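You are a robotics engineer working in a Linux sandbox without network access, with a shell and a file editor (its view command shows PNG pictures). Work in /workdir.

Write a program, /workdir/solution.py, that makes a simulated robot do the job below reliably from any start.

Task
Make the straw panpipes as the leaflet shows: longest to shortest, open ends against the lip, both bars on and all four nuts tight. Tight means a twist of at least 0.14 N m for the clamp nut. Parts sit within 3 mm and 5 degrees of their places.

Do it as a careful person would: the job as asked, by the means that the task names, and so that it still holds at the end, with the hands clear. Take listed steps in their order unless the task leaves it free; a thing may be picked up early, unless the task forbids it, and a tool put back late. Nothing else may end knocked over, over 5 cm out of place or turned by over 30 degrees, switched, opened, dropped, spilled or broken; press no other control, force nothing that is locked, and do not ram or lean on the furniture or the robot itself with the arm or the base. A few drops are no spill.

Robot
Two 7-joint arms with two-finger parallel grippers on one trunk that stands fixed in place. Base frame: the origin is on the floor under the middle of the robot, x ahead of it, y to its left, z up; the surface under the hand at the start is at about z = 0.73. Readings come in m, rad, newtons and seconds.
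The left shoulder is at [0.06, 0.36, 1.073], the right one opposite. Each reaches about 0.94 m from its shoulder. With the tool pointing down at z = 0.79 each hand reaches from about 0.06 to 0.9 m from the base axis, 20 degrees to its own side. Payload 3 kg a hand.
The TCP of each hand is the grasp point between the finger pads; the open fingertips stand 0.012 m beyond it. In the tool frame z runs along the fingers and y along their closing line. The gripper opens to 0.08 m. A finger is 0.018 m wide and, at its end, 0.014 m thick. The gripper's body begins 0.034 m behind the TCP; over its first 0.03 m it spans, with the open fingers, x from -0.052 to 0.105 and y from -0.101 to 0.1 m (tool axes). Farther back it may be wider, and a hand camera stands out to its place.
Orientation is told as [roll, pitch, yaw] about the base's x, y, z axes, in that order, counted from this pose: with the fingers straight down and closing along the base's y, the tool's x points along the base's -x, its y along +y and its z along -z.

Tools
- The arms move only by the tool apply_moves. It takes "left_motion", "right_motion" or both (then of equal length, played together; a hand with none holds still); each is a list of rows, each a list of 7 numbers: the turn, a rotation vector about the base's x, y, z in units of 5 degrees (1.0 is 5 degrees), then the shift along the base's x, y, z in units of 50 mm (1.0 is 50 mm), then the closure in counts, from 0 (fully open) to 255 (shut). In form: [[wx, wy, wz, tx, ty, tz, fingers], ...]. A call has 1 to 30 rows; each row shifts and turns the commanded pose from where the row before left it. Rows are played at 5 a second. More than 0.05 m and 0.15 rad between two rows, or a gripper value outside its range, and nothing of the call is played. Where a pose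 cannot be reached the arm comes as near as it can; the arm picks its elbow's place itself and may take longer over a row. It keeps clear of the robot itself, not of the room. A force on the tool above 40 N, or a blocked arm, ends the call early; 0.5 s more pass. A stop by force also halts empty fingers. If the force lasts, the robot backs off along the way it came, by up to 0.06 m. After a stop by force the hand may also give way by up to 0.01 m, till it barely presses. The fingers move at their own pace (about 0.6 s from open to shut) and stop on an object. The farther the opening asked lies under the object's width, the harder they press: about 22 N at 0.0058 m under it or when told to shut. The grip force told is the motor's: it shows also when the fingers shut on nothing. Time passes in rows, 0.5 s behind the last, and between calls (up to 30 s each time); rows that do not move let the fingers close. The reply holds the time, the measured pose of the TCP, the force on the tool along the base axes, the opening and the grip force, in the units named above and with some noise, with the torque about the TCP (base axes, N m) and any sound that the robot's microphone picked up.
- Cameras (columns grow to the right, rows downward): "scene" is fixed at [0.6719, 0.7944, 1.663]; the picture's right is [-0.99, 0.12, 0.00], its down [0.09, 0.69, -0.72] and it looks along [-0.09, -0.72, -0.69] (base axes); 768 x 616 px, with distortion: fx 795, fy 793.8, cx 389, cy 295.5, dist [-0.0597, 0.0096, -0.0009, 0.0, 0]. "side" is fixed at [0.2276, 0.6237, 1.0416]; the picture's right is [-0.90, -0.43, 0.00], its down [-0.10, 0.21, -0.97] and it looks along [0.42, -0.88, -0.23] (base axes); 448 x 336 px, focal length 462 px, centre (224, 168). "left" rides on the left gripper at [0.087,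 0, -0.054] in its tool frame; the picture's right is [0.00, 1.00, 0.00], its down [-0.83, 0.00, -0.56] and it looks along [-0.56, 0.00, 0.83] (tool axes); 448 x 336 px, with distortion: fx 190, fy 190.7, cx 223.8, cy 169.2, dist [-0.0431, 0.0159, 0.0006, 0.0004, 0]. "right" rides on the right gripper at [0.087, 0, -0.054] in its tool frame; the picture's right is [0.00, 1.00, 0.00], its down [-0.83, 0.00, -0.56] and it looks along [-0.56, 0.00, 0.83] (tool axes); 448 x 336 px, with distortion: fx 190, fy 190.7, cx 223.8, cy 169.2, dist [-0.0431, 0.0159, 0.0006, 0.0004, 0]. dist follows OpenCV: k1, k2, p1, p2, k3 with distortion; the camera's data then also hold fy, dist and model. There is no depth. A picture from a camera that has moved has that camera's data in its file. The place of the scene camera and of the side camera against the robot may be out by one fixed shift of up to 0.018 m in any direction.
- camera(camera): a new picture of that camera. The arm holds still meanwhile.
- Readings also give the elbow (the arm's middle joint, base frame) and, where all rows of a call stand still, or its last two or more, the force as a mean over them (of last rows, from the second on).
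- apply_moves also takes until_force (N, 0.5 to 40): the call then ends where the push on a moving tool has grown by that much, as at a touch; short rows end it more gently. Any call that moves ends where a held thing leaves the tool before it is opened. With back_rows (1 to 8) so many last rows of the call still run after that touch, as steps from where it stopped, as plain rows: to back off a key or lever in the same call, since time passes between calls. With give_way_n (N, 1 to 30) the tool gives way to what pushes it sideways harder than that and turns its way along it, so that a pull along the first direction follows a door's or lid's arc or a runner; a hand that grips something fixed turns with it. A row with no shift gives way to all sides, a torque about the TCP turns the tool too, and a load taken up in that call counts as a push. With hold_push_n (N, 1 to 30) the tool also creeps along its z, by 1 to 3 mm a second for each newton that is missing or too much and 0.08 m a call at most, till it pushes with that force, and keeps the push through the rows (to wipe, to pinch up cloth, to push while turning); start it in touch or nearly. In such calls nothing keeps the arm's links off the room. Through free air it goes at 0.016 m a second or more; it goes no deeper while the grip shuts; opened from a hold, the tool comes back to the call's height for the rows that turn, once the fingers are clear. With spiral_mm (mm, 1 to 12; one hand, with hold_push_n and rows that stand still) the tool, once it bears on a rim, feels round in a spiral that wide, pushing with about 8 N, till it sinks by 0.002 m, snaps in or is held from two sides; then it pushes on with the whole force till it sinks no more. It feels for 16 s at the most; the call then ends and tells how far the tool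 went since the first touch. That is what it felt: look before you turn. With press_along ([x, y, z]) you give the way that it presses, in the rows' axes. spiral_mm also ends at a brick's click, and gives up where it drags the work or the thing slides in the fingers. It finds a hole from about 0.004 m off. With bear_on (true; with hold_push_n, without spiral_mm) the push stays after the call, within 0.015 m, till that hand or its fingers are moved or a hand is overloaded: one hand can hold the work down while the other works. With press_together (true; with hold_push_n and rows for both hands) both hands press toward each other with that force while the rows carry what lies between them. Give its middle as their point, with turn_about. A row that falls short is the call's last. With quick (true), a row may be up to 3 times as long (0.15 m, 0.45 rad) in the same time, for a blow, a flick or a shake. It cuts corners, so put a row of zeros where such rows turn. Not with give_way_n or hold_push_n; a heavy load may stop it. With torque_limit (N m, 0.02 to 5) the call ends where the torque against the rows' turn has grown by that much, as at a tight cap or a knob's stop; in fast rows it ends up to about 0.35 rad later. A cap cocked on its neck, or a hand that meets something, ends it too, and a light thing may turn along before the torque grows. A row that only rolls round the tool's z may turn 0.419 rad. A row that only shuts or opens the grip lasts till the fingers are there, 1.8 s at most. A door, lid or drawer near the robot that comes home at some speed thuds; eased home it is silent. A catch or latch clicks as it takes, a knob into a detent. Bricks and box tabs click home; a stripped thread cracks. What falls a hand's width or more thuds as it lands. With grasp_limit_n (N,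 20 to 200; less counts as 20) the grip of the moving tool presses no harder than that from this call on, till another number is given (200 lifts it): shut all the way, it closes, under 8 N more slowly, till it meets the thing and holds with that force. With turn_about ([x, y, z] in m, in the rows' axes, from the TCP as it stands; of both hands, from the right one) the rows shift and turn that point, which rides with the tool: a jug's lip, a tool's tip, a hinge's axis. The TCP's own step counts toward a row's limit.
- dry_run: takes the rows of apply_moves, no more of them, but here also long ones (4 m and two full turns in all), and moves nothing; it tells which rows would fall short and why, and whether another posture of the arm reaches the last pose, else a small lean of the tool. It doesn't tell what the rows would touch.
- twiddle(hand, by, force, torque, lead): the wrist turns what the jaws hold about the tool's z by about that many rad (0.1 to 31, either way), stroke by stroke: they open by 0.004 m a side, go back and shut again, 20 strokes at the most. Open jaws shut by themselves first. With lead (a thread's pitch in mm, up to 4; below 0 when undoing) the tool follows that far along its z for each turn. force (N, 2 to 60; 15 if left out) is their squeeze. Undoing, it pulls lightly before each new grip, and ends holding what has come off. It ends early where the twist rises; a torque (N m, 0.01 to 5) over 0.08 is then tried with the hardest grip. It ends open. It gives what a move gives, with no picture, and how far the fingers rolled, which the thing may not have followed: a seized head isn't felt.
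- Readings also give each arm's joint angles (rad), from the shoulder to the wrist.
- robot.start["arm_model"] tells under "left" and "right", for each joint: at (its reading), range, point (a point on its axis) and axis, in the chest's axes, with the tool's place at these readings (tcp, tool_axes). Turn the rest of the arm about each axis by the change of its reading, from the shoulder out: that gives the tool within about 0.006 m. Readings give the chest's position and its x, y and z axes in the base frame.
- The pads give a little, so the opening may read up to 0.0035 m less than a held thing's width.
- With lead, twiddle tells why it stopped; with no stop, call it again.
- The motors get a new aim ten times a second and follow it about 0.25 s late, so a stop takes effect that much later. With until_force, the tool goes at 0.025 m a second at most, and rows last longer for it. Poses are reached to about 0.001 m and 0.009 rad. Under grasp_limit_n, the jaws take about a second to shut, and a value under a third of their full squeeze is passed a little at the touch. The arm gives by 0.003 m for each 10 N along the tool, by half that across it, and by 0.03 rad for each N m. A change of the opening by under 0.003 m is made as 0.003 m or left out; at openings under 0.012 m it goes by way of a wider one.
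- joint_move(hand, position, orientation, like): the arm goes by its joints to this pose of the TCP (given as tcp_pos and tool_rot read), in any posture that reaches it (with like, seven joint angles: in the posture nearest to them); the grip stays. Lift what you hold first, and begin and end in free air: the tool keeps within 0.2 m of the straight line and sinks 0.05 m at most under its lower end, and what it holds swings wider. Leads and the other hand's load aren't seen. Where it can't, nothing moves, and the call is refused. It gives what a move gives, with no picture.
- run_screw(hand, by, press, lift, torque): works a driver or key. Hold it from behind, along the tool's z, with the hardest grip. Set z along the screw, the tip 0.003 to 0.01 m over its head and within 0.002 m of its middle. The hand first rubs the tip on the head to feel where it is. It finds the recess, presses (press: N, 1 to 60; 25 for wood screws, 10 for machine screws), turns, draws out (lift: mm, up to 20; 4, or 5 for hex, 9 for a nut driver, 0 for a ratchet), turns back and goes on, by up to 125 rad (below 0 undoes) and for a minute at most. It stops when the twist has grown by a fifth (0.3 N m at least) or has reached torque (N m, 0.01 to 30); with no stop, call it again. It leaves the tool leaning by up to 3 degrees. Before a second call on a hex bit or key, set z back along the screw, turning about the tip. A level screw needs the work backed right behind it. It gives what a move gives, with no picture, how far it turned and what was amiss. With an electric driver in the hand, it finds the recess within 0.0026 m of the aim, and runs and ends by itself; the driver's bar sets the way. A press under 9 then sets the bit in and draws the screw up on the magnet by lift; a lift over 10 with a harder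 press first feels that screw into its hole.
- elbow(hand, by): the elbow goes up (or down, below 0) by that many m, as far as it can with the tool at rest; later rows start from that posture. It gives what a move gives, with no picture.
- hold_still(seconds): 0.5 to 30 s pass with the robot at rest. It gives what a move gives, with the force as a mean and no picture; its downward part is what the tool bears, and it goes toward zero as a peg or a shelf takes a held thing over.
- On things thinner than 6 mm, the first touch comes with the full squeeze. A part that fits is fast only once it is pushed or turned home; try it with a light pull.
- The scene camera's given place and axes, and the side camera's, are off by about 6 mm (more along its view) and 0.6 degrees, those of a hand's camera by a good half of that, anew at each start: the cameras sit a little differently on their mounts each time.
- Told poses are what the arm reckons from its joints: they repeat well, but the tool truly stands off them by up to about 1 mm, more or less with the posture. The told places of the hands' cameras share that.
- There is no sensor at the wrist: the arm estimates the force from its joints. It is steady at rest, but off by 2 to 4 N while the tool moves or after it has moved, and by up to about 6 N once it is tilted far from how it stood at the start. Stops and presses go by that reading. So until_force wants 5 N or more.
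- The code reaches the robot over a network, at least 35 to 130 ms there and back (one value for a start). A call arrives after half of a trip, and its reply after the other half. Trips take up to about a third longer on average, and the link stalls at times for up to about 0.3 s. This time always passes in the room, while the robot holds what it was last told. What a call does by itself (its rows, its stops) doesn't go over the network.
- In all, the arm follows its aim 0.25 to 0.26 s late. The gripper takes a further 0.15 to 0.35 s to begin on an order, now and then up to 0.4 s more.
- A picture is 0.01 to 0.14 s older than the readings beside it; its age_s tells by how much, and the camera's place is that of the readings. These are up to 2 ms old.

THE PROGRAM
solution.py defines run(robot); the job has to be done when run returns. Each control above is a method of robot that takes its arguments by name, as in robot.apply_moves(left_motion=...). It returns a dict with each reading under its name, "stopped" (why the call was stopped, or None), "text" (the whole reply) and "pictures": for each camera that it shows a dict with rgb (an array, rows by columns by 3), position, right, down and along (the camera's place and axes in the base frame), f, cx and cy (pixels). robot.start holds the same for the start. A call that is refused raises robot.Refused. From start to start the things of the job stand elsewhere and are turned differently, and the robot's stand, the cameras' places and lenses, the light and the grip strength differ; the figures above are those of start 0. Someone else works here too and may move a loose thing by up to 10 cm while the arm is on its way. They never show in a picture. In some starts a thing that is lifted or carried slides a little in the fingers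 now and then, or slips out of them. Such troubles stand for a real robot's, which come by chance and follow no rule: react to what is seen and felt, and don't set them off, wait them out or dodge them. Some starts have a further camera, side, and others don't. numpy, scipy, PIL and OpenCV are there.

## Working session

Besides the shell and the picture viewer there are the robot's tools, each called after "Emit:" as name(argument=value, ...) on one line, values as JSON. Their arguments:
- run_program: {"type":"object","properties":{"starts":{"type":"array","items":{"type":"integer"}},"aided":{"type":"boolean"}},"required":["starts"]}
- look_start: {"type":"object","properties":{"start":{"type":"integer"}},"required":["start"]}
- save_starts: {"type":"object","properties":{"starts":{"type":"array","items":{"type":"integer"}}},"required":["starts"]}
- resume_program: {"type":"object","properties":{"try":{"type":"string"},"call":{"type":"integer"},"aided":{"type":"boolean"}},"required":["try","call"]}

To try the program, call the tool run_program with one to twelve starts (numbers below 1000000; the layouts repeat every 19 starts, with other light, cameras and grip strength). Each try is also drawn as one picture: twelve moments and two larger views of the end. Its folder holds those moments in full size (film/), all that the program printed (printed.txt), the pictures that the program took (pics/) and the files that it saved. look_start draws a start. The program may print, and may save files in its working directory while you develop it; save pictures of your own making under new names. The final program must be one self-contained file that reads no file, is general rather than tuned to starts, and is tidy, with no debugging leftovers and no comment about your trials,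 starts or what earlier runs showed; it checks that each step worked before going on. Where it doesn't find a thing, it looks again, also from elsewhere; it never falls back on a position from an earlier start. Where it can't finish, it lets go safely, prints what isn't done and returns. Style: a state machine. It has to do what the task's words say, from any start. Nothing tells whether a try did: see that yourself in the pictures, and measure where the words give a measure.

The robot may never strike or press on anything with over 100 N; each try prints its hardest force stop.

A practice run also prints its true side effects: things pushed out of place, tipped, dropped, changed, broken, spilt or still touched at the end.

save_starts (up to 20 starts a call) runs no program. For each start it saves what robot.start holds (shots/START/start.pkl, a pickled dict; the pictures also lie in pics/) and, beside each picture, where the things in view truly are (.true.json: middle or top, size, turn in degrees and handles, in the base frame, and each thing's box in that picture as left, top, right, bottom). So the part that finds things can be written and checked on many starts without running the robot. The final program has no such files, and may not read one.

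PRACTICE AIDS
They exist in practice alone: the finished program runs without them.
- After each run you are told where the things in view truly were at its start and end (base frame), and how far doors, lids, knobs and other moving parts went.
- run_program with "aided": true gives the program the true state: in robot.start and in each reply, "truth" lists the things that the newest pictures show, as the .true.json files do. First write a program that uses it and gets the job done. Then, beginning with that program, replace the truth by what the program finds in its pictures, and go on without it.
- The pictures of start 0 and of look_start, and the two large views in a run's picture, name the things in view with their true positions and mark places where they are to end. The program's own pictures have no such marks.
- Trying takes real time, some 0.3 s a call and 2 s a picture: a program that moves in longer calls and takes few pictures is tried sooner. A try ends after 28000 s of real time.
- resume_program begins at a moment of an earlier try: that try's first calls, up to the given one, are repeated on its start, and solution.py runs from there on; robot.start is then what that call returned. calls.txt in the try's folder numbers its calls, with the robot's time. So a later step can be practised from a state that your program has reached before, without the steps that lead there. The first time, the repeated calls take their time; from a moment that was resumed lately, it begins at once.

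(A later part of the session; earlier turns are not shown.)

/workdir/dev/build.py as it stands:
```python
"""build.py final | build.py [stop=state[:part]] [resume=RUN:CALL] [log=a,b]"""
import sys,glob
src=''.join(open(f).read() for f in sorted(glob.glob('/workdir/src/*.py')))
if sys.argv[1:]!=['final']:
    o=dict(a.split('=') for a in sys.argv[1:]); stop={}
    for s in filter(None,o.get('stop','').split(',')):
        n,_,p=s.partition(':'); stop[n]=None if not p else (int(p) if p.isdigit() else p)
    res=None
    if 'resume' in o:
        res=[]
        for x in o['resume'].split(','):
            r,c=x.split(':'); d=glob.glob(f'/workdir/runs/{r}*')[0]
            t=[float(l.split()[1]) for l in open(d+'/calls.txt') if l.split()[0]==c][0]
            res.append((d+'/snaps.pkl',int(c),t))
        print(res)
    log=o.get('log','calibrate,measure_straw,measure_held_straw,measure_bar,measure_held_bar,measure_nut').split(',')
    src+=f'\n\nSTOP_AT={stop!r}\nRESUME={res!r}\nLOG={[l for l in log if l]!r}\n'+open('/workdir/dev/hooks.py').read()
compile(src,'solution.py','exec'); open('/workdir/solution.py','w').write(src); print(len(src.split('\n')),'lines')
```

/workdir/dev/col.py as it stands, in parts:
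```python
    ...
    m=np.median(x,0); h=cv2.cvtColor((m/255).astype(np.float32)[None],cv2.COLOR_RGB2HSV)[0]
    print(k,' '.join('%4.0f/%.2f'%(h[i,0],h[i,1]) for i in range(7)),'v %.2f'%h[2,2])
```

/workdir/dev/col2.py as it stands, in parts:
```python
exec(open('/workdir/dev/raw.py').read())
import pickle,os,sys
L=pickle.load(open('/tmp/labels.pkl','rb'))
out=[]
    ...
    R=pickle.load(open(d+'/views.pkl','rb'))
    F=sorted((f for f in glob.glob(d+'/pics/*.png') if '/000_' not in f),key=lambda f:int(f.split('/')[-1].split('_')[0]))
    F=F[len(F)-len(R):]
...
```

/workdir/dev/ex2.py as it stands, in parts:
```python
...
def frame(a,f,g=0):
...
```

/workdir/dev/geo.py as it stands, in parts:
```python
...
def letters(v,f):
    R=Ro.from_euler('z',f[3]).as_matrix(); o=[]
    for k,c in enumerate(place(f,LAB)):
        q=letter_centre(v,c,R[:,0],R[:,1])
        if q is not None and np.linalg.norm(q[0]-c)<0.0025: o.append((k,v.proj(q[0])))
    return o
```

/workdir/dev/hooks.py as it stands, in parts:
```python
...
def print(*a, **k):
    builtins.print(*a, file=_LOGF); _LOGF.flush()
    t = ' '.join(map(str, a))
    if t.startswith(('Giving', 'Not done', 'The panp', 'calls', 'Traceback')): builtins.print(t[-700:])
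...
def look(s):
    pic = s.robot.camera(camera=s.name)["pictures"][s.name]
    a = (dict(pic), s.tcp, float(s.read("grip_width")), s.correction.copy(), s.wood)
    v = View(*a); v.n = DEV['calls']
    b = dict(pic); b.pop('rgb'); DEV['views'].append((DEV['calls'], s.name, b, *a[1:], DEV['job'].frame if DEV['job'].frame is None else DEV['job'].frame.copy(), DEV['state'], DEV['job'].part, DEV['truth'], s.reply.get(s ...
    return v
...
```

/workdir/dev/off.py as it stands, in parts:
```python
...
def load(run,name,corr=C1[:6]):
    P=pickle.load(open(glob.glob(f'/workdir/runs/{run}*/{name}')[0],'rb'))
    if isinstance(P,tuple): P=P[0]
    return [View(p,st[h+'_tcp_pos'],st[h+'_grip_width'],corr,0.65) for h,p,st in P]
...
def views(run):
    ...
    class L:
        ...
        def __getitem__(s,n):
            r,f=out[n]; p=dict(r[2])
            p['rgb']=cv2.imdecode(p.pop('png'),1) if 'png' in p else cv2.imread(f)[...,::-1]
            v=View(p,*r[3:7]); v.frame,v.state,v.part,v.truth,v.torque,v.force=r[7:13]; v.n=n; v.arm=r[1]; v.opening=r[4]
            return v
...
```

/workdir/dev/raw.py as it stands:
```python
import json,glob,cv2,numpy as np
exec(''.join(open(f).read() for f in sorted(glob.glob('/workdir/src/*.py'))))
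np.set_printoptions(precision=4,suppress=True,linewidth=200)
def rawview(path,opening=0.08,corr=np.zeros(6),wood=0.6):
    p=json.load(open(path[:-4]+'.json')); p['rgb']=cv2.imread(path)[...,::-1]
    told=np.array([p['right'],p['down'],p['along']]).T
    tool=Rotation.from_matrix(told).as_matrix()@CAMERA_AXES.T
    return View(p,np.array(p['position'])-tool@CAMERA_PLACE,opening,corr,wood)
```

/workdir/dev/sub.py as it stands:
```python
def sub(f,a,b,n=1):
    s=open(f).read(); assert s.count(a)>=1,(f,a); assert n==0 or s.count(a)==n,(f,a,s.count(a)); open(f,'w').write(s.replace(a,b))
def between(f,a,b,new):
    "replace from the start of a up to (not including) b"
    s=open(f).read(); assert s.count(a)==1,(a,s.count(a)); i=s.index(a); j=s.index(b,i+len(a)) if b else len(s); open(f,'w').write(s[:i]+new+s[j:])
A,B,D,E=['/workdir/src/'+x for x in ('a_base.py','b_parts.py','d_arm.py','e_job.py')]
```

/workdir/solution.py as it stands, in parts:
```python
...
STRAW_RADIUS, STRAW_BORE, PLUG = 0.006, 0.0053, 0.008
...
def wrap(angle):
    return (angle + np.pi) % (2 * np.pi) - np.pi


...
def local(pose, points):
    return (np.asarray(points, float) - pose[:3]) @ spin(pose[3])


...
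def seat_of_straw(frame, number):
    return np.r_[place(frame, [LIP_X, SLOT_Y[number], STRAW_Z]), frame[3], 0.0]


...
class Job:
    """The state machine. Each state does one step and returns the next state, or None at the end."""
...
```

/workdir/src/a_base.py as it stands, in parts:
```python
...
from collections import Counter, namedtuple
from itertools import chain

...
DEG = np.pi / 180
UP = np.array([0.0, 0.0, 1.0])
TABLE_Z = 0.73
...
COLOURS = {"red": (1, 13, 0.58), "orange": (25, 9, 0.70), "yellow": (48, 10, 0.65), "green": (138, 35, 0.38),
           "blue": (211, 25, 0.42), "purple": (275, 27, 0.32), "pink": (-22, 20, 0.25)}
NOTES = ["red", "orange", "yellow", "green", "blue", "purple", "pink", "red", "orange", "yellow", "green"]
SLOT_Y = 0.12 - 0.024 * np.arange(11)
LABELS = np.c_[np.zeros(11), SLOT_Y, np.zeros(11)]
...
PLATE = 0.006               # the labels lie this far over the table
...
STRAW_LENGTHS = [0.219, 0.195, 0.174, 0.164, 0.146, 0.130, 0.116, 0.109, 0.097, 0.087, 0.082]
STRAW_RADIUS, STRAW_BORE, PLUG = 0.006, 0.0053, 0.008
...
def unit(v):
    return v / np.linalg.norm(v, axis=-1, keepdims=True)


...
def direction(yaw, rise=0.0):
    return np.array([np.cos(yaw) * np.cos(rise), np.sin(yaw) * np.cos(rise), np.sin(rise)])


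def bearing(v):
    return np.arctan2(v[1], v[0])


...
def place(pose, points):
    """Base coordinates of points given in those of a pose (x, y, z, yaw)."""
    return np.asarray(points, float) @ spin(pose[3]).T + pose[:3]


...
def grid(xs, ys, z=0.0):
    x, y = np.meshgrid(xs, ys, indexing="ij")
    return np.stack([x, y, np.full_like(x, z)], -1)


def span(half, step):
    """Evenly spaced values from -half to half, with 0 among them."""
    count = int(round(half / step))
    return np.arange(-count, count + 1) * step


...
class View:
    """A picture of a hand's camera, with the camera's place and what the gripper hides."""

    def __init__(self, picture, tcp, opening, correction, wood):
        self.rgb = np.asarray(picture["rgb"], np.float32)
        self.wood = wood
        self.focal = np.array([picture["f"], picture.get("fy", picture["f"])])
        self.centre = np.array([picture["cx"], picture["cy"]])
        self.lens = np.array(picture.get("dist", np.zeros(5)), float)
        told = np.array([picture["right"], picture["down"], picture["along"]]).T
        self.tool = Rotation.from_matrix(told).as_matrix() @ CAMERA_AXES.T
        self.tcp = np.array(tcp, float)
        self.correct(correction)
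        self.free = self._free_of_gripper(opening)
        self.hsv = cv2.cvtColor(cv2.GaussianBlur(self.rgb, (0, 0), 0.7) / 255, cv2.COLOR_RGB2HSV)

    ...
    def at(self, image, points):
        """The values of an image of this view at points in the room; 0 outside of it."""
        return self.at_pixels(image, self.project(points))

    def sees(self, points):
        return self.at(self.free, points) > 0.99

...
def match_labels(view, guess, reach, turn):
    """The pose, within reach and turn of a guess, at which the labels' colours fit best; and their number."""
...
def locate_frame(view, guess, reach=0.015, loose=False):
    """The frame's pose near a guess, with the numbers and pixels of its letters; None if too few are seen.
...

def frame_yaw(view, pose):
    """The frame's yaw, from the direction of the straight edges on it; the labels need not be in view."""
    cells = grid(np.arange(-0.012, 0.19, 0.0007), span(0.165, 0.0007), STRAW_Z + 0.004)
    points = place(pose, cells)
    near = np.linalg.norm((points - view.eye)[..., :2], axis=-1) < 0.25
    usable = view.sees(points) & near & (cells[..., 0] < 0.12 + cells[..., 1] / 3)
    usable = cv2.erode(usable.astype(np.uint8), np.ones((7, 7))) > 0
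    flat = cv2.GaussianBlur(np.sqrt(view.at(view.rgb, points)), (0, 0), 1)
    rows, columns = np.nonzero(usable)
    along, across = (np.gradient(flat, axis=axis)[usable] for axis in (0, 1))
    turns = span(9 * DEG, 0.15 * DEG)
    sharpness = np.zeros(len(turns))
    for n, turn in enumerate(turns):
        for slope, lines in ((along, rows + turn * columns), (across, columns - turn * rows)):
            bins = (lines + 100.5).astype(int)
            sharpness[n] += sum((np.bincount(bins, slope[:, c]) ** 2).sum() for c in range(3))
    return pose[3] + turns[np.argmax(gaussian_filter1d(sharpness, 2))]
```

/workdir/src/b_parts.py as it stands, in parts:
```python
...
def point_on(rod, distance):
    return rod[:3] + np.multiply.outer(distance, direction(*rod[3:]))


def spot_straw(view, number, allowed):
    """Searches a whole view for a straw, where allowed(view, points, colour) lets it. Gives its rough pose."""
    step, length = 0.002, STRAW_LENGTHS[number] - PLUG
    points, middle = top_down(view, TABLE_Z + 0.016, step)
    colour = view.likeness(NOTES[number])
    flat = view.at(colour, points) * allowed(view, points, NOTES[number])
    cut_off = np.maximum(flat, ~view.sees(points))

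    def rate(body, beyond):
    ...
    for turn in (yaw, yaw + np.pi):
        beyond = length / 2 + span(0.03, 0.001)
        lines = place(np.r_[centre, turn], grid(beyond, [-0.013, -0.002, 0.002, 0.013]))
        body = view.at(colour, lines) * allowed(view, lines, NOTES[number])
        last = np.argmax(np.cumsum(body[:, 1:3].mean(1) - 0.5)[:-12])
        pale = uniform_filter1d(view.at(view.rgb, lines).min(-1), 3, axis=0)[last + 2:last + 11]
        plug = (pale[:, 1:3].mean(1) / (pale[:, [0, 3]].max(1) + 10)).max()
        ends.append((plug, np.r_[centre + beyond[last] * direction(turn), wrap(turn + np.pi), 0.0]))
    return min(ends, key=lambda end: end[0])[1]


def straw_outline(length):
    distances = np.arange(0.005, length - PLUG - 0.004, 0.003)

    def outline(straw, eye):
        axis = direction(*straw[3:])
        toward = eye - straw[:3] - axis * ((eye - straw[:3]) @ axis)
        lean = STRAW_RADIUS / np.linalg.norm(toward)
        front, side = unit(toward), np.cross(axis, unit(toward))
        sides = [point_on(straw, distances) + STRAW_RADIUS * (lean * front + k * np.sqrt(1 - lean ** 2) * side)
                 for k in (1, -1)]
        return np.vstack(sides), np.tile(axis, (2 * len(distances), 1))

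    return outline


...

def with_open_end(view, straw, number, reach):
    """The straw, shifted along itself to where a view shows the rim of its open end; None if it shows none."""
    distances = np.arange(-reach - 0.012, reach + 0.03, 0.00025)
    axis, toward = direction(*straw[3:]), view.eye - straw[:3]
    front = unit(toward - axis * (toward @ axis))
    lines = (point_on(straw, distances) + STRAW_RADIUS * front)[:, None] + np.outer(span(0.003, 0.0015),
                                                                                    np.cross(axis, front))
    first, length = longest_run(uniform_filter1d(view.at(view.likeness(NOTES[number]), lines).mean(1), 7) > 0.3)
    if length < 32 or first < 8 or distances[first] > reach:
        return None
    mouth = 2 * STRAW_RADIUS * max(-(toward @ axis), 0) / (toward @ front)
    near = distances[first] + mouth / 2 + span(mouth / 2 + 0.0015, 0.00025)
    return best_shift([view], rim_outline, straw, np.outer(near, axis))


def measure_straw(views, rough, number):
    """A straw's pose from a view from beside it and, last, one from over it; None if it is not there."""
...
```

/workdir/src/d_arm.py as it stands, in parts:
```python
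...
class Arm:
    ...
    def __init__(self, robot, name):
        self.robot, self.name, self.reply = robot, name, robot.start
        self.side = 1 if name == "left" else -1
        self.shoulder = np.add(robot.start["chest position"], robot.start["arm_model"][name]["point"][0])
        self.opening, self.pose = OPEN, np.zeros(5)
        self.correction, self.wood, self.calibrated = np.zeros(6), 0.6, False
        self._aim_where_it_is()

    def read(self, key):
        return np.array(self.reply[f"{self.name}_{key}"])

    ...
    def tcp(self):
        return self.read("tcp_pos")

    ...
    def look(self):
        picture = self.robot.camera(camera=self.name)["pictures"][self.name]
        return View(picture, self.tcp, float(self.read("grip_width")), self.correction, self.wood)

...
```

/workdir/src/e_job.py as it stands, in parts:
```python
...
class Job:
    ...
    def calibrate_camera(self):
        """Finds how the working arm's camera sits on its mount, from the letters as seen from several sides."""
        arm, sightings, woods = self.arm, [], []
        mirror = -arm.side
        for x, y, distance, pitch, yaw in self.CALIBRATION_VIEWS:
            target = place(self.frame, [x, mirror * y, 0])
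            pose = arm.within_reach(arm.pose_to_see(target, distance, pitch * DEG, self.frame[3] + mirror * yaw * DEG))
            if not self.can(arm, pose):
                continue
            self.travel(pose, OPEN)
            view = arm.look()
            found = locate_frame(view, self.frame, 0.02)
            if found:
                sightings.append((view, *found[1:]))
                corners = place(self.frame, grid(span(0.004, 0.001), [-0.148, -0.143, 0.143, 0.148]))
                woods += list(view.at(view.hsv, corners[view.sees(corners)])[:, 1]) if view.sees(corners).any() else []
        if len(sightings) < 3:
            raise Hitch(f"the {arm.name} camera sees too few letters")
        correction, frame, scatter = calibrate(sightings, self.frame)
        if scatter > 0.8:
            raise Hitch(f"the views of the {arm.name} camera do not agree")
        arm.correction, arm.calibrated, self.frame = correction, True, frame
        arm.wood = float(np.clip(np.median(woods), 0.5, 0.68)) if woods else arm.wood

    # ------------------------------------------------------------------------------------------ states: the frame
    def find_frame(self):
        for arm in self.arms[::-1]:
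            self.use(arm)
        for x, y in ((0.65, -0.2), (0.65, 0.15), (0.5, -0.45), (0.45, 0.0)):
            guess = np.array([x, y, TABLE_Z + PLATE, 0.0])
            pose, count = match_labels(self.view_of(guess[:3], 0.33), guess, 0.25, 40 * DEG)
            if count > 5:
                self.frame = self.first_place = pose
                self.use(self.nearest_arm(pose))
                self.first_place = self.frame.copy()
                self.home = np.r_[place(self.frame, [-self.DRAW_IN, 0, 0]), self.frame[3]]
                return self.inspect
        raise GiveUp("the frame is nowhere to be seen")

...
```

```bash
cd /workdir && cat > dev/col4.py <<'E'
exec(open('/workdir/dev/raw.py').read())
import pickle
L=pickle.load(open('/tmp/labels.pkl','rb'))
X=np.array([np.median(x,0) for x in L.values()]); lg=np.log(X); ref=lg.mean(0)
ring=grid(span(0.0075,0.0005),span(0.0075,0.0005)); sq=np.abs(ring).max(-1); ring=ring[(sq>0.0064)&(np.linalg.norm(ring,axis=-1)<0.0092)]
def hs(c): return cv2.cvtColor((np.array(c)/255).astype(np.float32)[None],cv2.COLOR_RGB2HSV)[0]
for d in sorted(glob.glob('/workdir/runs/045*')):
    F=sorted((f for f in glob.glob(d+'/pics/*.png') if '/000_' not in f),key=lambda f:int(f.split('/')[-1].split('_')[0]))
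    v=rawview(F[10]); g=np.r_[v.tcp[:2]-[0.11,0],0.736,0]
    pose,c=match_labels(v,g,0.04,8*DEG); fo=locate_frame(v,pose,loose=True)
    m=np.array([np.median(v.at(v.rgb,place(fo[0],l+ring)),0) for l in LABELS]); gg=(np.log(m)-ref).mean(0); gg-=gg.mean()
    print(d[-8:],'%.1f'%c,gg.round(3),' '.join('%4.0f/%.2f'%tuple(h[:2]) for h in hs(m)[:7]), 'left pics',sum('left' in f for f in F))
    if '103' in d: G=np.exp(-gg)
d='/workdir/runs/045_start103/pics/'
for n,c,L_ in (('130_right',[0.637,-0.608,0.75],0.174),('039_right',[0.637,-0.608,0.75],0.174),('133_right',[0.589,0.079,0.75],0.087),('135_right',[0.589,0.079,0.75],0.087)):
    v=rawview(d+n+'.png'); pts=np.array(c)+np.outer(np.linspace(-L_/2+0.01,L_/2-0.02,8),direction(3*DEG)); col=np.median(v.at(cv2.GaussianBlur(v.rgb,(0,0),0.7),pts),0)
    print(n,col,hs([col,col*G]))
E
python3 dev/col4.py
```

```text
start100 7.7 [-0.028  0.011  0.018]    6/0.67   27/0.71   50/0.66  134/0.49  213/0.55  270/0.45  343/0.40 left pics 16
start101 9.0 [ 0.002  0.006 -0.009]    4/0.70   25/0.73   47/0.68  130/0.48  214/0.53  277/0.44  345/0.43 left pics 14
start102 9.7 [ 0.035 -0.006 -0.03 ]    4/0.70   24/0.74   45/0.70  128/0.45  216/0.51  281/0.43  350/0.46 left pics 0
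start103 6.1 [-0.118  0.024  0.094]    3/0.60   29/0.65   57/0.60  143/0.56  214/0.62  258/0.48  331/0.34 left pics 15
start104 7.7 [-0.048  0.007  0.041]    3/0.67   27/0.71   51/0.65  138/0.52  215/0.58  268/0.46  338/0.40 left pics 19
start105 7.7 [ 0.022  0.005 -0.027]    8/0.68   26/0.70   48/0.68  127/0.45  213/0.48  284/0.40  350/0.43 left pics 24
start106 8.9 [ 0.015 -0.001 -0.014]    4/0.70   24/0.73   46/0.69  130/0.49  216/0.54  276/0.44  346/0.44 left pics 14
start107 9.5 [ 0.019  0.002 -0.021]    4/0.71   24/0.74   46/0.69  130/0.48  215/0.54  277/0.45  346/0.45 left pics 25
start108 8.3 [-0.025 -0.009  0.034]    3/0.68   25/0.72   47/0.66  137/0.49  216/0.56  272/0.46  342/0.43 left pics 0
start109 7.7 [-0.057  0.017  0.04 ]    6/0.61   27/0.67   51/0.65  136/0.50  214/0.57  268/0.45  340/0.41 left pics 0
start110 7.9 [ 0.046 -0.017 -0.029]    5/0.66   24/0.72   44/0.69  122/0.41  216/0.46  290/0.41  350/0.47 left pics 17
start111 8.6 [ 0.011 -0.013  0.002]    4/0.70   23/0.74   46/0.68  133/0.48  216/0.53  277/0.45  345/0.45 left pics 21
130_right [141.7479 144.2922  44.82  ] [[61.5347  0.6894  0.5659]
 [50.5222  0.7444  0.6258]]
039_right [165.778  166.7664  56.1228] [[60.536   0.6635  0.654 ]
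 [49.428   0.7263  0.7319]]
133_right [133.7908 129.405   34.8443] [[57.3404  0.7396  0.5247]
 [47.7211  0.7894  0.5907]]
135_right [169.9811 168.0909  72.5283] [[58.8362  0.5733  0.6666]
 [46.9215  0.655   0.7504]]
```

```bash
cd /workdir && cat > dev/plug.py <<'E'
exec(open('/workdir/dev/raw.py').read())
import pickle,os,sys
L=pickle.load(open('/tmp/labels.pkl','rb'))
out=[]
for d in sorted(glob.glob('/workdir/runs/*')):
    run=d.split('/')[-1]
    if not os.path.exists(d+'/views.pkl') or run[:3] not in ('026','027','034','040','044'): continue
    R=pickle.load(open(d+'/views.pkl','rb'))
    F=sorted((f for f in glob.glob(d+'/pics/*.png') if '/000_' not in f),key=lambda f:int(f.split('/')[-1].split('_')[0]))
    F=F[len(F)-len(R):]
    for i,(r,f) in enumerate(zip(R,F)):
        if r[8]=='lay_straw' and R[i-1][8]=='fetch_straw' and R[i-1][10]:
            n=r[9]; T=[t for t in R[i-1][10] if 'straw' in t['name'] and abs(t['size'][2]-STRAW_LENGTHS[n])<0.002]
            if not T: continue
            out.append((run,n,T[0],[(R[k][:10],F[k]) for k in (i-2,i-1,i)]))
pickle.dump(out,open('/tmp/fetch.pkl','wb')); print(len(out))
E
python3 dev/plug.py; cat > dev/plug2.py <<'E'
import inspect
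exec(open('/workdir/dev/raw.py').read())
import pickle
src=open('/workdir/src/b_parts.py').read(); i=src.index('def spot_straw'); j=src.index('def straw_outline')
exec(src[i:j].replace('return min(ends, key=lambda end: end[0])[1]','return ends'))
def mk(r,f):
    p=dict(r[2]); p['rgb']=cv2.imread(f)[...,::-1]; return View(p,*r[3:7])
d='/workdir/runs/045_start103/pics/'
def near(c,L): return lambda v,p,col: np.linalg.norm((p-c)[...,:2],axis=-1)<L/2+0.03
for n in ('036','039'):
    print(spot_straw(rawview(d+n+'_right.png'),0,near(np.array([0.653,-0.481,0.75]),0.219)))
D=pickle.load(open('/tmp/fetch.pkl','rb')); M=[]
for run,n,t,V in D:
    e=spot_straw(mk(*V[0]),n,near(np.array(t['centre']),STRAW_LENGTHS[n]))
    if e is None: print('none',run,n); continue
    e.sort(key=lambda x:abs(x[1][3])); M.append((e[1][0]-e[0][0],e[0][0],e[1][0],run,n))
M.sort()
for m in M[:25]: print('%.2f %.2f %.2f'%m[:3],m[3:])
print(np.percentile([m[1] for m in M],[0,5,50,95,100]),np.percentile([m[2] for m in M],[0,5,50,95,100]))
E
time python3 dev/plug2.py
```

```text
492
[(np.float32(0.9132358), array([ 0.5471, -0.4896,  0.746 ,  0.0555,  0.    ])), (np.float32(1.51655), array([ 0.7528, -0.4782,  0.746 , -3.0861,  0.    ]))]
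[(np.float32(0.8145251), array([ 0.5462, -0.4885,  0.746 ,  0.0335,  0.    ])), (np.float32(0.72965115), array([ 0.6981, -0.4834,  0.746 , -3.108 ,  0.    ]))]
0.28 0.85 1.14 ('027_start23', 2)
0.31 0.91 1.22 ('026_start18', 1)
0.32 0.94 1.26 ('040_start56', 10)
0.33 0.90 1.24 ('027_start18', 1)
0.34 0.93 1.27 ('040_start56', 1)
0.34 0.92 1.27 ('044_start75', 10)
0.35 0.97 1.32 ('027_start18', 10)
0.35 0.85 1.20 ('040_start44', 2)
0.38 0.87 1.25 ('034_start2', 4)
0.38 0.82 1.20 ('044_start61', 2)
0.38 0.89 1.27 ('044_start75', 1)
0.39 0.91 1.29 ('040_start50', 3)
0.39 0.83 1.22 ('040_start47', 0)
0.39 0.83 1.23 ('040_start50', 2)
0.40 0.87 1.27 ('040_start42', 2)
0.40 0.88 1.28 ('034_start16', 2)
0.40 0.81 1.21 ('044_start61', 1)
0.41 0.91 1.32 ('040_start55', 0)
0.41 0.86 1.27 ('044_start75', 2)
0.42 0.87 1.29 ('034_start2', 3)
0.42 0.84 1.26 ('034_start13', 1)
0.42 0.84 1.26 ('040_start44', 3)
0.42 0.84 1.27 ('027_start12', 2)
0.42 0.82 1.25 ('026_start10', 0)
0.42 0.87 1.29 ('034_start2', 0)
[0.7107 0.7693 0.8332 0.8948 0.9669] [1.1363 1.2688 1.452  2.2744 2.9116]
real	1m23.356s
user	2m11.508s
sys	0m15.226s
```

```bash
cd /workdir && cat > dev/col5.py <<'E'
exec(open('/workdir/dev/raw.py').read())
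import pickle,os,sys
rim=0.007*np.array([direction(a) for a in np.arange(16)*np.pi/8]); rim=0.007*rim/np.abs(rim).max(1,keepdims=True); rim=rim[np.linalg.norm(rim,axis=1)<0.009]
out={}
for d in sorted(glob.glob('/workdir/runs/*')):
    run=d.split('/')[-1]
    if not os.path.exists(d+'/views.pkl') or run[:3] not in ('027','034','040','044'): continue
    R=pickle.load(open(d+'/views.pkl','rb'))
    F=sorted((f for f in glob.glob(d+'/pics/*.png') if '/000_' not in f),key=lambda f:int(f.split('/')[-1].split('_')[0]))
    F=F[len(F)-len(R):]
    for r,f in zip(R,F):
        if r[7] is None or np.any(r[5]): continue
        p=dict(r[2]); p['rgb']=cv2.imread(f)[...,::-1]; v=View(p,*r[3:7])
        fo=locate_frame(v,r[7],0.02)
        if fo: out.setdefault((run,r[1]),[]).extend((n,np.median(v.at(v.rgb,place(fo[0],LABELS[n]+rim)),0)) for n in fo[1])
pickle.dump(out,open('/tmp/labels2.pkl','wb'))
A=[x for v in out.values() for x in v]
ref={c:np.exp(np.median([np.log(x[1])-np.log(x[1]).mean() for x in A if NOTES[x[0]]==c],0)+np.median([np.log(x[1]).mean() for x in A if NOTES[x[0]]==c])).round() for c in COLOURS}
print(ref)
L=pickle.load(open('/tmp/labels.pkl','rb')); X=np.array([np.median(x,0) for x in L.values()]); lg=np.log(X); G=dict(zip(L,(lg-lg.mean(0)).mean(1)))
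for k,v in out.items():
    l=np.array([np.log(c/ref[NOTES[n]]) for n,c in v]); l-=l.mean(1,keepdims=True)
    print(k,len(v),np.median(l,0).round(3),l.mean(0).round(3),(G[k]-G[k].mean()).round(3) if k in G else '')
E
python3 dev/col5.py
```

```text
{'red': array([145.,  48.,  40.], dtype=float32), 'orange': array([169.,  94.,  39.], dtype=float32), 'yellow': array([168., 142.,  49.], dtype=float32), 'green': array([ 53., 114.,  66.], dtype=float32), 'blue': array([ 52.,  85., 126.], dtype=float32), 'purple': array([105.,  66., 129.], dtype=float32), 'pink': array([175.,  99., 119.], dtype=float32)}
('027_start10', 'right') 71 [ 0.006  0.001 -0.01 ] [ 0.011  0.003 -0.014] [ 0.002 -0.005  0.003]
('027_start10', 'left') 34 [-0.014 -0.003  0.02 ] [-0.016 -0.01   0.027] 
('027_start12', 'right') 70 [ 0.012  0.003 -0.012] [ 0.012  0.01  -0.022] [ 0.002  0.001 -0.003]
('027_start12', 'left') 47 [-0.007  0.012 -0.006] [-0.012  0.016 -0.005] 
('027_start18', 'right') 68 [-0.005 -0.006  0.002] [ 0.006 -0.003 -0.004] [ 0.009 -0.001 -0.007]
('027_start18', 'left') 42 [ 0.047  0.003 -0.046] [ 0.039  0.011 -0.049] 
('027_start20', 'right') 69 [ 0.026 -0.008 -0.025] [ 0.033 -0.    -0.032] [ 0.031 -0.003 -0.028]
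('027_start20', 'left') 39 [ 0.029  0.002 -0.02 ] [ 0.004  0.005 -0.009] 
('027_start21', 'right') 70 [0.001 0.003 0.   ] [-0.003  0.014 -0.011] [-0.016  0.004  0.012]
('027_start21', 'left') 63 [-0.009 -0.016  0.017] [-0.024  0.001  0.023] 
('027_start22', 'right') 78 [-0.038 -0.01   0.068] [-0.047 -0.004  0.051] [-0.041 -0.013  0.055]
('027_start23', 'right') 73 [ 0.035  0.004 -0.04 ] [ 0.044  0.008 -0.052] [ 0.044 -0.001 -0.044]
('027_start23', 'left') 67 [ 0.065  0.021 -0.081] [ 0.067  0.03  -0.097] 
('027_start7', 'right') 78 [ 0.01  -0.001 -0.016] [ 0.016  0.005 -0.022] [ 0.023  0.001 -0.024]
('027_start7', 'left') 28 [-0.015  0.001  0.011] [-0.015 -0.003  0.017] 
('034_start1', 'right') 78 [ 0.002 -0.001 -0.003] [-0.001  0.003 -0.002] [ 0.013  0.003 -0.017]
('034_start1', 'left') 66 [ 0.008  0.009 -0.017] [-0.     0.009 -0.009] 
('034_start11', 'right') 73 [-0.016  0.001  0.013] [-0.001  0.005 -0.005] [-0.01  -0.001  0.011]
('034_start11', 'left') 47 [-0.075  0.019  0.044] [-0.076  0.016  0.06 ] 
('034_start13', 'right') 63 [ 0.048 -0.    -0.055] [ 0.044 -0.    -0.044] [ 0.054 -0.002 -0.053]
('034_start14', 'right') 68 [-0.027 -0.003  0.026] [-0.019  0.001  0.018] [-0.026 -0.001  0.026]
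('034_start16', 'right') 75 [-0.002 -0.005  0.004] [ 0.013 -0.009 -0.004] [-0.003 -0.006  0.01 ]
('034_start16', 'left') 46 [-0.027 -0.011  0.031] [-0.037 -0.004  0.041] 
('034_start17', 'right') 68 [-0.065 -0.007  0.061] [-0.059  0.001  0.059] [-0.063  0.001  0.063]
('034_start17', 'left') 60 [-0.027 -0.002  0.02 ] [-0.021 -0.003  0.024] 
('034_start2', 'right') 77 [ 0.029  0.016 -0.049] [ 0.042  0.018 -0.06 ] [ 0.039  0.013 -0.052]
('034_start2', 'left') 44 [ 0.011  0.004 -0.022] [ 0.011  0.009 -0.02 ] 
('034_start3', 'right') 77 [ 0.017  0.002 -0.028] [ 0.03   0.005 -0.035] [ 0.037  0.    -0.038]
('034_start3', 'left') 66 [ 0.057 -0.004 -0.059] [ 0.059 -0.005 -0.053] 
('034_start5', 'right') 69 [-0.002 -0.001 -0.001] [ 0.004  0.002 -0.006] [ 0.01   0.005 -0.015]
('034_start5', 'left') 59 [-0.009  0.008 -0.002] [-0.018  0.013  0.005] 
('034_start6', 'right') 45 [-0.046  0.022  0.017] [-0.029  0.019  0.009] [-0.038  0.007  0.031]
('034_start6', 'left') 62 [-0.011  0.012  0.001] [-0.027  0.009  0.017] 
('034_start8', 'right') 67 [-0.047 -0.016  0.063] [-0.036 -0.016  0.052] [-0.054 -0.02   0.074]
('034_start8', 'left') 67 [-0.05  -0.014  0.054] [-0.052 -0.008  0.06 ] 
('034_start9', 'right') 75 [-0.017 -0.021  0.047] [-0.023 -0.014  0.037] [-0.018 -0.024  0.042]
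('034_start9', 'left') 57 [-0.01  -0.01   0.025] [-0.02  -0.014  0.034] 
('040_start38', 'right') 62 [-0.058  0.008  0.042] [-0.052  0.008  0.045] [-0.06   0.005  0.055]
('040_start38', 'left') 66 [-0.069  0.003  0.062] [-0.067  0.005  0.061] 
('040_start42', 'right') 49 [-0.     0.003 -0.   ] [ 0.005  0.002 -0.006] [ 0.009  0.002 -0.012]
('040_start42', 'left') 64 [-0.01   0.01   0.004] [-0.013  0.015 -0.002] 
('040_start44', 'right') 52 [-0.018  0.013  0.006] [-0.012  0.007  0.005] [-0.033  0.01   0.023]
('040_start44', 'left') 35 [-0.014 -0.002 -0.006] [-0.034  0.003  0.031] 
('040_start45', 'right') 61 [ 0.051 -0.008 -0.049] [ 0.063 -0.009 -0.053] [ 0.05  -0.004 -0.047]
('040_start47', 'right') 77 [ 0.044  0.005 -0.048] [ 0.041  0.011 -0.053] [ 0.042  0.004 -0.046]
('040_start47', 'left') 52 [ 0.007  0.021 -0.016] [-0.009  0.025 -0.016] 
('040_start48', 'right') 74 [ 0.022  0.006 -0.03 ] [ 0.027  0.009 -0.036] [ 0.021  0.006 -0.027]
('040_start48', 'left') 28 [ 0.029  0.006 -0.032] [ 0.008 -0.003 -0.004] 
('040_start50', 'right') 32 [-0.015  0.004  0.005] [-0.023  0.007  0.016] [ 0.002  0.005 -0.008]
('040_start50', 'left') 27 [-0.005 -0.005  0.002] [-0.035  0.014  0.022] 
('040_start51', 'right') 76 [ 0.027 -0.008 -0.029] [ 0.045 -0.011 -0.034] [ 0.038 -0.014 -0.024]
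('040_start52', 'right') 57 [-0.05  -0.022  0.065] [-0.05  -0.011  0.062] [-0.065 -0.023  0.088]
('040_start53', 'right') 75 [ 0.008  0.002 -0.012] [ 0.017  0.014 -0.031] [ 0.004  0.01  -0.014]
('040_start53', 'left') 65 [-0.063  0.023  0.052] [-0.068  0.025  0.044] 
('040_start55', 'right') 48 [ 0.043 -0.012 -0.034] [ 0.049 -0.018 -0.032] [ 0.035 -0.021 -0.015]
('040_start55', 'left') 64 [ 0.036 -0.014 -0.022] [ 0.021 -0.006 -0.015] 
('040_start56', 'right') 45 [-0.012  0.014 -0.018] [-0.003  0.014 -0.011] [-0.019  0.014  0.005]
('040_start56', 'left') 25 [ 0.026 -0.007 -0.026] [ 0.014 -0.002 -0.012] 
('044_start39', 'right') 57 [-0.001  0.002 -0.02 ] [ 0.011  0.01  -0.021] [ 0.027  0.005 -0.032]
('044_start39', 'left') 25 [-0.014  0.006  0.01 ] [-0.062  0.026  0.036] 
('044_start40', 'right') 64 [-0.007 -0.001  0.001] [-0.005  0.001  0.004] [-0.004  0.005 -0.001]
('044_start40', 'left') 67 [ 0.012  0.012 -0.023] [ 0.006  0.009 -0.015] 
('044_start41', 'right') 76 [-0.011  0.022 -0.007] [-0.013  0.027 -0.014] [-0.004  0.023 -0.019]
('044_start41', 'left') 63 [-0.013  0.014  0.012] [-0.014  0.014 -0.   ] 
('044_start43', 'right') 72 [-0.039 -0.     0.035] [-0.042  0.006  0.036] [-0.041 -0.001  0.042]
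('044_start43', 'left') 66 [-0.004 -0.001  0.008] [-0.006  0.006  0.   ] 
('044_start46', 'right') 70 [-0.042 -0.01   0.044] [-0.033 -0.006  0.039] [-0.045  0.003  0.042]
('044_start46', 'left') 64 [ 0.026 -0.007 -0.014] [ 0.022 -0.003 -0.019] 
('044_start49', 'right') 74 [-0.036 -0.004  0.04 ] [-0.037  0.002  0.035] [-0.031 -0.008  0.039]
('044_start49', 'left') 61 [-0.022 -0.     0.031] [-0.025 -0.001  0.026] 
('044_start54', 'right') 75 [ 0.037 -0.009 -0.03 ] [ 0.042 -0.007 -0.035] [ 0.045 -0.01  -0.034]
('044_start54', 'left') 40 [ 0.015  0.005 -0.01 ] [-0.001  0.014 -0.013] 
('044_start57', 'right') 76 [-0.024  0.005  0.014] [-0.021  0.012  0.009] [-0.029  0.006  0.022]
('044_start57', 'left') 59 [-0.035 -0.004  0.04 ] [-0.043  0.001  0.042] 
('044_start61', 'right') 71 [ 0.025  0.003 -0.036] [ 0.02   0.013 -0.033] [ 0.028  0.016 -0.044]
('044_start61', 'left') 60 [ 0.     0.002 -0.005] [-0.006  0.008 -0.002] 
('044_start67', 'right') 56 [-0.009  0.01  -0.007] [-0.003  0.008 -0.005] [ 0.001  0.003 -0.004]
('044_start67', 'left') 33 [-0.015  0.001  0.001] [-0.017  0.001  0.016] 
('044_start72', 'right') 57 [ 0.     0.005 -0.02 ] [ 0.012  0.001 -0.014] [-0.  0. -0.]
('044_start72', 'left') 36 [ 0.034  0.003 -0.027] [ 0.013  0.007 -0.02 ] 
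('044_start75', 'right') 40 [-0.002  0.004 -0.014] [ 0.006  0.009 -0.014] [-0.003  0.007 -0.004]
('044_start75', 'left') 47 [ 0.024 -0.003 -0.012] [ 0.015  0.009 -0.023] 
```

```bash
cd /workdir && cp -r src /tmp/src_v1 && python3 - <<'E'
exec(open('/workdir/dev/sub.py').read())
sub(A,'''NOTES = ["red",''','''PAPER = {"red": (145, 48, 40), "orange": (169, 94, 39), "yellow": (168, 142, 49), "green": (53, 114, 66),
         "blue": (52, 85, 126), "purple": (105, 66, 129), "pink": (175, 99, 119)}  # the labels, with no colour cast
NOTES = ["red",''')
sub(A,'''    def __init__(self, picture, tcp, opening, correction, wood):
        self.rgb = np.asarray(picture["rgb"], np.float32)
''','''    def __init__(self, picture, tcp, opening, correction, wood, cast=1.0):
        self.rgb = (np.asarray(picture["rgb"]) / cast).astype(np.float32)
''')
sub(A,'''def frame_yaw(view, pose):''','''def colour_cast(sightings, pose):
    """The factors by which red, green and blue come out too strong, to judge by the paper round the letters."""
    patch = grid(span(0.007, 0.0035), span(0.007, 0.0035))
    margin = patch[(np.abs(patch).max(-1) > 0.006) & (np.linalg.norm(patch, axis=-1) < 0.009)]
    excess = np.log([(np.median(view.at(view.rgb, place(pose, LABELS[number] + margin)), 0) + 1) / PAPER[NOTES[number]]
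                     for view, numbers, _ in sightings for number in numbers])
    return np.exp(np.median(excess - excess.mean(1, keepdims=True), 0))


def frame_yaw(view, pose):''')
sub(D,'''        self.correction, self.wood, self.calibrated = np.zeros(6), 0.6, False
''','''        self.correction, self.wood, self.cast, self.calibrated = np.zeros(6), 0.6, np.ones(3), False
''')
sub(D,'''self.correction, self.wood)''','''self.correction, self.wood, self.cast)''')
sub(E,'''        """Finds how the working arm's camera sits on its mount, from the letters as seen from several sides."""''',
'''        """Finds how the working arm's camera sits on its mount, and its colour cast, from views of the labels."""''')
sub(E,'''                woods += list(view.at(view.hsv, corners[view.sees(corners)])[:, 1]) if view.sees(corners).any() else []
''','''                woods += list(view.at(view.rgb, corners)[view.sees(corners)])
''')
sub(E,'''        arm.correction, arm.calibrated, self.frame = correction, True, frame
        arm.wood = float(np.clip(np.median(woods), 0.5, 0.68)) if woods else arm.wood
''','''        cast = colour_cast(sightings, frame)
        arm.correction, arm.cast, arm.calibrated, self.frame = correction, arm.cast * cast, True, frame
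        if woods:
            wood = np.median(woods, 0) / cast
            arm.wood = np.clip(1 - wood.min() / wood.max(), 0.5, 0.68)
''')
sub(E,'''        for x, y in ((0.65, -0.2), (0.65, 0.15), (0.5, -0.45), (0.45, 0.0)):
            guess = np.array([x, y, TABLE_Z + PLATE, 0.0])
''','''        for warmth, (x, y) in product((0, -0.09, 0.09), ((0.65, -0.2), (0.65, 0.15), (0.5, -0.45), (0.45, 0.0))):
            for arm in self.arms:
                arm.cast = np.exp([warmth, 0, -warmth])
            guess = np.array([x, y, TABLE_Z + PLATE, 0.0])
''')
sub(A,'from itertools import chain','from itertools import chain, product')
# plug check
sub(B,'''def with_open_end(view, straw, number, reach):
    """The straw, shifted along itself to where a view shows the rim of its open end; None if it shows none."""
    distances = np.arange(-reach - 0.012, reach + 0.03, 0.00025)
    axis, toward = direction(*straw[3:]), view.eye - straw[:3]
    front = unit(toward - axis * (toward @ axis))
    lines = (point_on(straw, distances) + STRAW_RADIUS * front)[:, None] + np.outer(span(0.003, 0.0015),
                                                                                    np.cross(axis, front))
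''','''def with_open_end(view, straw, number, reach):
    """The straw, shifted along itself to where a view shows the rim of its open end; None if it shows none."""
    distances = np.arange(-reach - 0.012, reach + 0.03, 0.00025)
    axis, front = facing(straw, view.eye)
    toward, lines = view.eye - straw[:3], crest_lines(straw, view.eye, distances, span(0.003, 0.0015))
''')
sub(B,'''def spot_straw(view, number, allowed):''','''def facing(straw, eye):
    """The direction of a straw's axis, and the one square to it in which the straw faces an eye."""
    axis, toward = direction(*straw[3:]), eye - straw[:3]
    return axis, unit(toward - axis * (toward @ axis))


def crest_lines(straw, eye, distances, offsets):
    """Points along the side of a straw that faces an eye, in lines that lie some offsets to its left and right."""
    axis, front = facing(straw, eye)
    return (point_on(straw, distances) + STRAW_RADIUS * front)[:, None] + np.outer(offsets, np.cross(axis, front))


def plug_contrast(view, straw):
    """How much whiter than its flanks the place just before a straw's colour is: at most 1 at an open end."""
    rgb = view.at(view.rgb, crest_lines(straw, view.eye, np.arange(-0.011, -0.001, 0.001), [-0.012, -0.002, 0.002, 0.012]))
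    return rgb


def spot_straw(view, number, allowed):''')
E
cat > dev/plug3.py <<'E'
exec(open('/workdir/dev/raw.py').read())
import pickle
L=pickle.load(open('/tmp/labels2.pkl','rb'))
def castof(k):
    l=np.array([np.log(c/PAPER[NOTES[n]]) for n,c in L[k]]) if k in L else np.zeros((1,3)); return np.exp(np.median(l-l.mean(1,keepdims=True),0))
def mk(r,f,run):
    p=dict(r[2]); p['rgb']=cv2.imread(f)[...,::-1]; return View(p,*r[3:7],castof((run,r[1])))
def near(c,L): return lambda v,p,col: np.linalg.norm((p-c)[...,:2],axis=-1)<L/2+0.03
D=pickle.load(open('/tmp/fetch.pkl','rb')); M=[]
for run,n,t,V in D:
    b,o,h=[mk(*x,run) for x in V]
    rough=spot_straw(b,n,near(np.array(t['centre']),STRAW_LENGTHS[n]))
    if rough is None: print('none',run,n); continue
    s=measure_straw([b,o],rough,n)
    if s is None: print('no measure',run,n); continue
    ax=h.tool[:,0]*-1; exp=np.r_[h.tcp-0.039*ax-0.008*UP,bearing(ax),0]
    e=with_open_end(h,exp,n,0.025)
    M.append((run,n,plug_contrast(o,s),None if e is None else plug_contrast(h,e)))
pickle.dump(M,open('/tmp/plugs.pkl','wb'))
E
time python3 dev/plug3.py
```

```text
real	4m13.912s
user	4m38.615s
sys	0m41.429s
```

```bash
cd /workdir && sed -i 's/a = (dict(pic), s.tcp, float(s.read("grip_width")), s.correction.copy(), s.wood)/a = (dict(pic), s.tcp, float(s.read("grip_width")), s.correction.copy(), s.wood)/; s/v = View(\*a); v.n/v = View(*a, s.cast); v.n/; s/s.reply.get(s.name + ._contact_force.)))$/s.reply.get(s.name + "_contact_force"), s.cast.copy()))/' dev/hooks.py && grep -n "cast" dev/hooks.py | cut -c1-80 && sed -i 's/v=View(p,\*r\[3:7\]); v.frame/v=View(p,*r[3:7],r[13] if len(r)>13 else 1.0); v.frame/' dev/off.py && python3 dev/build.py stop=fetch_bar && cat >> solution.py <<'E'

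_spot = spot_straw
def spot_straw(view, number, allowed):
    r = _spot(view, number, allowed)
    return None if r is None else np.r_[point_on(r, STRAW_LENGTHS[number] - PLUG), wrap(r[3] + np.pi), 0]
def _steps(s, view):
    if not s.straws_laid and local(s.home, s.frame[:3])[0] > 0.008 and s.tries["draw in",] < 3:
        yield None, s.draw_frame_in
    print('cast', s.arm.cast, s.arm.wood)
    if s.part is not None: s.straws_laid = s.part + 1
    if s.straws_laid < 11: yield s.straws_laid, s.fetch_straw
Job.steps_left = _steps
Job.straw_release = lambda s, n: seat_of_straw(s.frame, n) + np.r_[0.011 * direction(s.frame[3]) + 0.0115 * UP, 0, 0]
E
```

```text
33:    v = View(*a, s.cast); v.n = DEV['calls']
34:    b = dict(pic); b.pop('rgb'); DEV['views'].append((DEV['calls'], s.name, b
1885 lines
```

Emit:
run_program(starts=[103,44,13], aided=true)

```text
start 103: the program ran to its end; ended at 479 s after 266 calls; force stops 0; side effects: none; picture: runs/046_start103/film.png
truly, at the start (base frame, m): panpipe frame middle [0.722, -0.233, 0.752], turned -90.0 degrees; long straw pipe middle [0.653, -0.481, 0.75], turned -87.0 degrees; long straw pipe middle [0.643, 0.121, 0.75], turned -90.0 degrees; long straw pipe middle [0.637, -0.608, 0.75], turned -87.0 degrees; long straw pipe middle [0.628, 0.205, 0.75], turned -90.0 degrees; long straw pipe middle [0.619, 0.037, 0.75], turned -90.0 degrees; long straw pipe middle [0.611, -0.526, 0.749], turned -87.0 degrees; long straw pipe middle [0.604, -0.005, 0.75], turned -90.0 degrees; short straw pipe middle [0.6, 0.163, 0.75], turned -90.0 degrees; short straw pipe middle [0.596, -0.569, 0.75], turned -87.0 degrees; short straw pipe middle [0.589, 0.079, 0.75], turned -90.0 degrees; short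 straw pipe middle [0.582, -0.443, 0.75], turned -87.0 degrees; clamp bar middle [0.525, -0.217, 0.748], turned -87.0 degrees; clamp bar middle [0.569, -0.215, 0.748], turned -87.0 degrees; clamp nut middle [0.727, 0.004, 0.743], turned -87.0 degrees; clamp nut middle [0.737, -0.436, 0.743], turned -95.0 degrees
truly, at the end (base frame, m): panpipe frame middle [0.681, -0.233, 0.752], turned -90.0 degrees; long straw pipe middle [0.718, -0.112, 0.748], turned 90.0 degrees; long straw pipe middle [0.708, -0.136, 0.748], turned 90.0 degrees; long straw pipe middle [0.409, -0.105, 0.736], turned -21.0 degrees; long straw pipe middle [0.677, -0.185, 0.749], turned 90.0 degrees; long straw pipe middle [0.68, -0.209, 0.748], turned 90.0 degrees; long straw pipe middle [0.611, -0.526, 0.749], turned -87.0 degrees; long straw pipe middle [0.667, -0.256, 0.748], turned 90.0 degrees; short straw pipe middle [0.665, -0.281, 0.748], turned 90.0 degrees; short straw pipe middle [0.596, -0.569, 0.75], turned -87.0 degrees; short straw pipe middle [0.59, 0.08, 0.75], turned -90.0 degrees; short straw pipe middle [0.647, -0.352, 0.748], turned 90.0 degrees; clamp bar middle [0.52, -0.216, 0.748], turned -89.0 degrees; clamp bar middle [0.564, -0.216, 0.748], turned -89.0 degrees; clamp nut middle [0.728, 0.006, 0.743], turned -87.0 degrees; clamp nut middle [0.737, -0.436, 0.743], turned -95.0 degrees
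Not done: the white bar, the black bar, the rear left nut, the front left nut, the rear right nut, the front right nut.
calls 266 t 479.3 cpu 38

start 44: the program ran to its end; ended at 471 s after 265 calls; force stops 0; side effects: none; picture: runs/046_start44/film.png
truly, at the start (base frame, m): panpipe frame middle [0.723, -0.22, 0.752], turned -90.0 degrees; long straw pipe middle [0.656, -0.477, 0.75], turned -90.0 degrees; long straw pipe middle [0.644, 0.121, 0.75], turned -90.0 degrees; long straw pipe middle [0.633, -0.603, 0.75], turned -90.0 degrees; long straw pipe middle [0.628, 0.205, 0.75], turned -90.0 degrees; long straw pipe middle [0.619, 0.037, 0.75], turned -90.0 degrees; long straw pipe middle [0.612, -0.519, 0.749], turned -90.0 degrees; long straw pipe middle [0.604, -0.005, 0.75], turned -90.0 degrees; short straw pipe middle [0.601, 0.163, 0.75], turned -90.0 degrees; short straw pipe middle [0.595, -0.561, 0.75], turned -90.0 degrees; short straw pipe middle [0.59, 0.079, 0.75], turned -90.0 degrees; short straw pipe middle [0.587, -0.435, 0.75], turned -90.0 degrees; clamp bar middle [0.538, -0.219, 0.748], turned -90.0 degrees; clamp bar middle [0.582, -0.219, 0.748], turned -90.0 degrees; clamp nut middle [0.714, 0.001, 0.743], turned -51.0 degrees; clamp nut middle [0.798, -0.465, 0.743], turned -90.0 degrees
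truly, at the end (base frame, m): panpipe frame middle [0.683, -0.219, 0.752], turned -90.0 degrees; long straw pipe middle [0.719, -0.099, 0.748], turned 90.0 degrees; long straw pipe middle [0.709, -0.123, 0.748], turned 90.0 degrees; long straw pipe middle [0.709, -0.317, 0.746], turned -93.0 degrees; long straw pipe middle [0.692, -0.171, 0.748], turned 90.0 degrees; long straw pipe middle [0.683, -0.195, 0.748], turned 90.0 degrees; long straw pipe middle [0.612, -0.519, 0.749], turned -90.0 degrees; long straw pipe middle [0.671, -0.243, 0.748], turned 90.0 degrees; short straw pipe middle [0.667, -0.267, 0.748], turned 90.0 degrees; short straw pipe middle [0.595, -0.561, 0.75], turned -90.0 degrees; short straw pipe middle [0.59, 0.081, 0.75], turned -90.0 degrees; short straw pipe middle [0.653, -0.339, 0.748], turned 90.0 degrees; clamp bar middle [0.525, -0.219, 0.748], turned -90.0 degrees; clamp bar middle [0.569, -0.219, 0.748], turned -90.0 degrees; clamp nut middle [0.714, 0.003, 0.743], turned -52.0 degrees; clamp nut middle [0.798, -0.465, 0.743], turned -90.0 degrees
Not done: the white bar, the black bar, the rear left nut, the front left nut, the rear right nut, the front right nut.
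calls 265 t 470.6 cpu 37

start 13: the program ran to its end; ended at 420 s after 236 calls; force stops 0; side effects: none; picture: runs/046_start13/film.png
truly, at the start (base frame, m): panpipe frame middle [0.723, -0.32, 0.752], turned -90.0 degrees; long straw pipe middle [0.656, -0.577, 0.75], turned -90.0 degrees; long straw pipe middle [0.644, 0.021, 0.75], turned -90.0 degrees; long straw pipe middle [0.633, -0.703, 0.75], turned -90.0 degrees; long straw pipe middle [0.628, 0.105, 0.75], turned -90.0 degrees; long straw pipe middle [0.619, -0.063, 0.75], turned -90.0 degrees; long straw pipe middle [0.612, -0.619, 0.749], turned -90.0 degrees; long straw pipe middle [0.604, -0.105, 0.75], turned -90.0 degrees; short straw pipe middle [0.601, 0.063, 0.75], turned -90.0 degrees; short straw pipe middle [0.595, -0.661, 0.75], turned -90.0 degrees; short straw pipe middle [0.59, -0.021, 0.75], turned -90.0 degrees; short straw pipe middle [0.587, -0.535, 0.75], turned -90.0 degrees; clamp bar middle [0.542, -0.319, 0.748], turned -90.0 degrees; clamp bar middle [0.586, -0.318, 0.748], turned -90.0 degrees; clamp nut middle [0.827, -0.077, 0.738], turned -14.0 degrees; clamp nut middle [0.802, -0.549, 0.743], turned 135.0 degrees
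truly, at the end (base frame, m): panpipe frame middle [0.683, -0.32, 0.752], turned -90.0 degrees; long straw pipe middle [0.656, -0.577, 0.75], turned -90.0 degrees; long straw pipe middle [0.709, -0.224, 0.748], turned 90.0 degrees; long straw pipe middle [0.705, -0.416, 0.746], turned -85.0 degrees; long straw pipe middle [0.691, -0.272, 0.748], turned 90.0 degrees; long straw pipe middle [0.681, -0.296, 0.748], turned 90.0 degrees; long straw pipe middle [0.612, -0.619, 0.749], turned -90.0 degrees; long straw pipe middle [0.604, -0.1, 0.75], turned -91.0 degrees; short straw pipe middle [0.667, -0.368, 0.748], turned 90.0 degrees; short straw pipe middle [0.595, -0.661, 0.75], turned -90.0 degrees; short straw pipe middle [0.59, -0.016, 0.75], turned -91.0 degrees; short straw pipe middle [0.587, -0.535, 0.75], turned -90.0 degrees; clamp bar middle [0.526, -0.318, 0.748], turned -90.0 degrees; clamp bar middle [0.57, -0.319, 0.748], turned -90.0 degrees; clamp nut middle [0.828, -0.076, 0.738], turned -17.0 degrees; clamp nut middle [0.802, -0.549, 0.743], turned 135.0 degrees
Not done: the white bar, the black bar, the rear left nut, the front left nut, the rear right nut, the front right nut.
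calls 236 t 419.9 cpu 45
```

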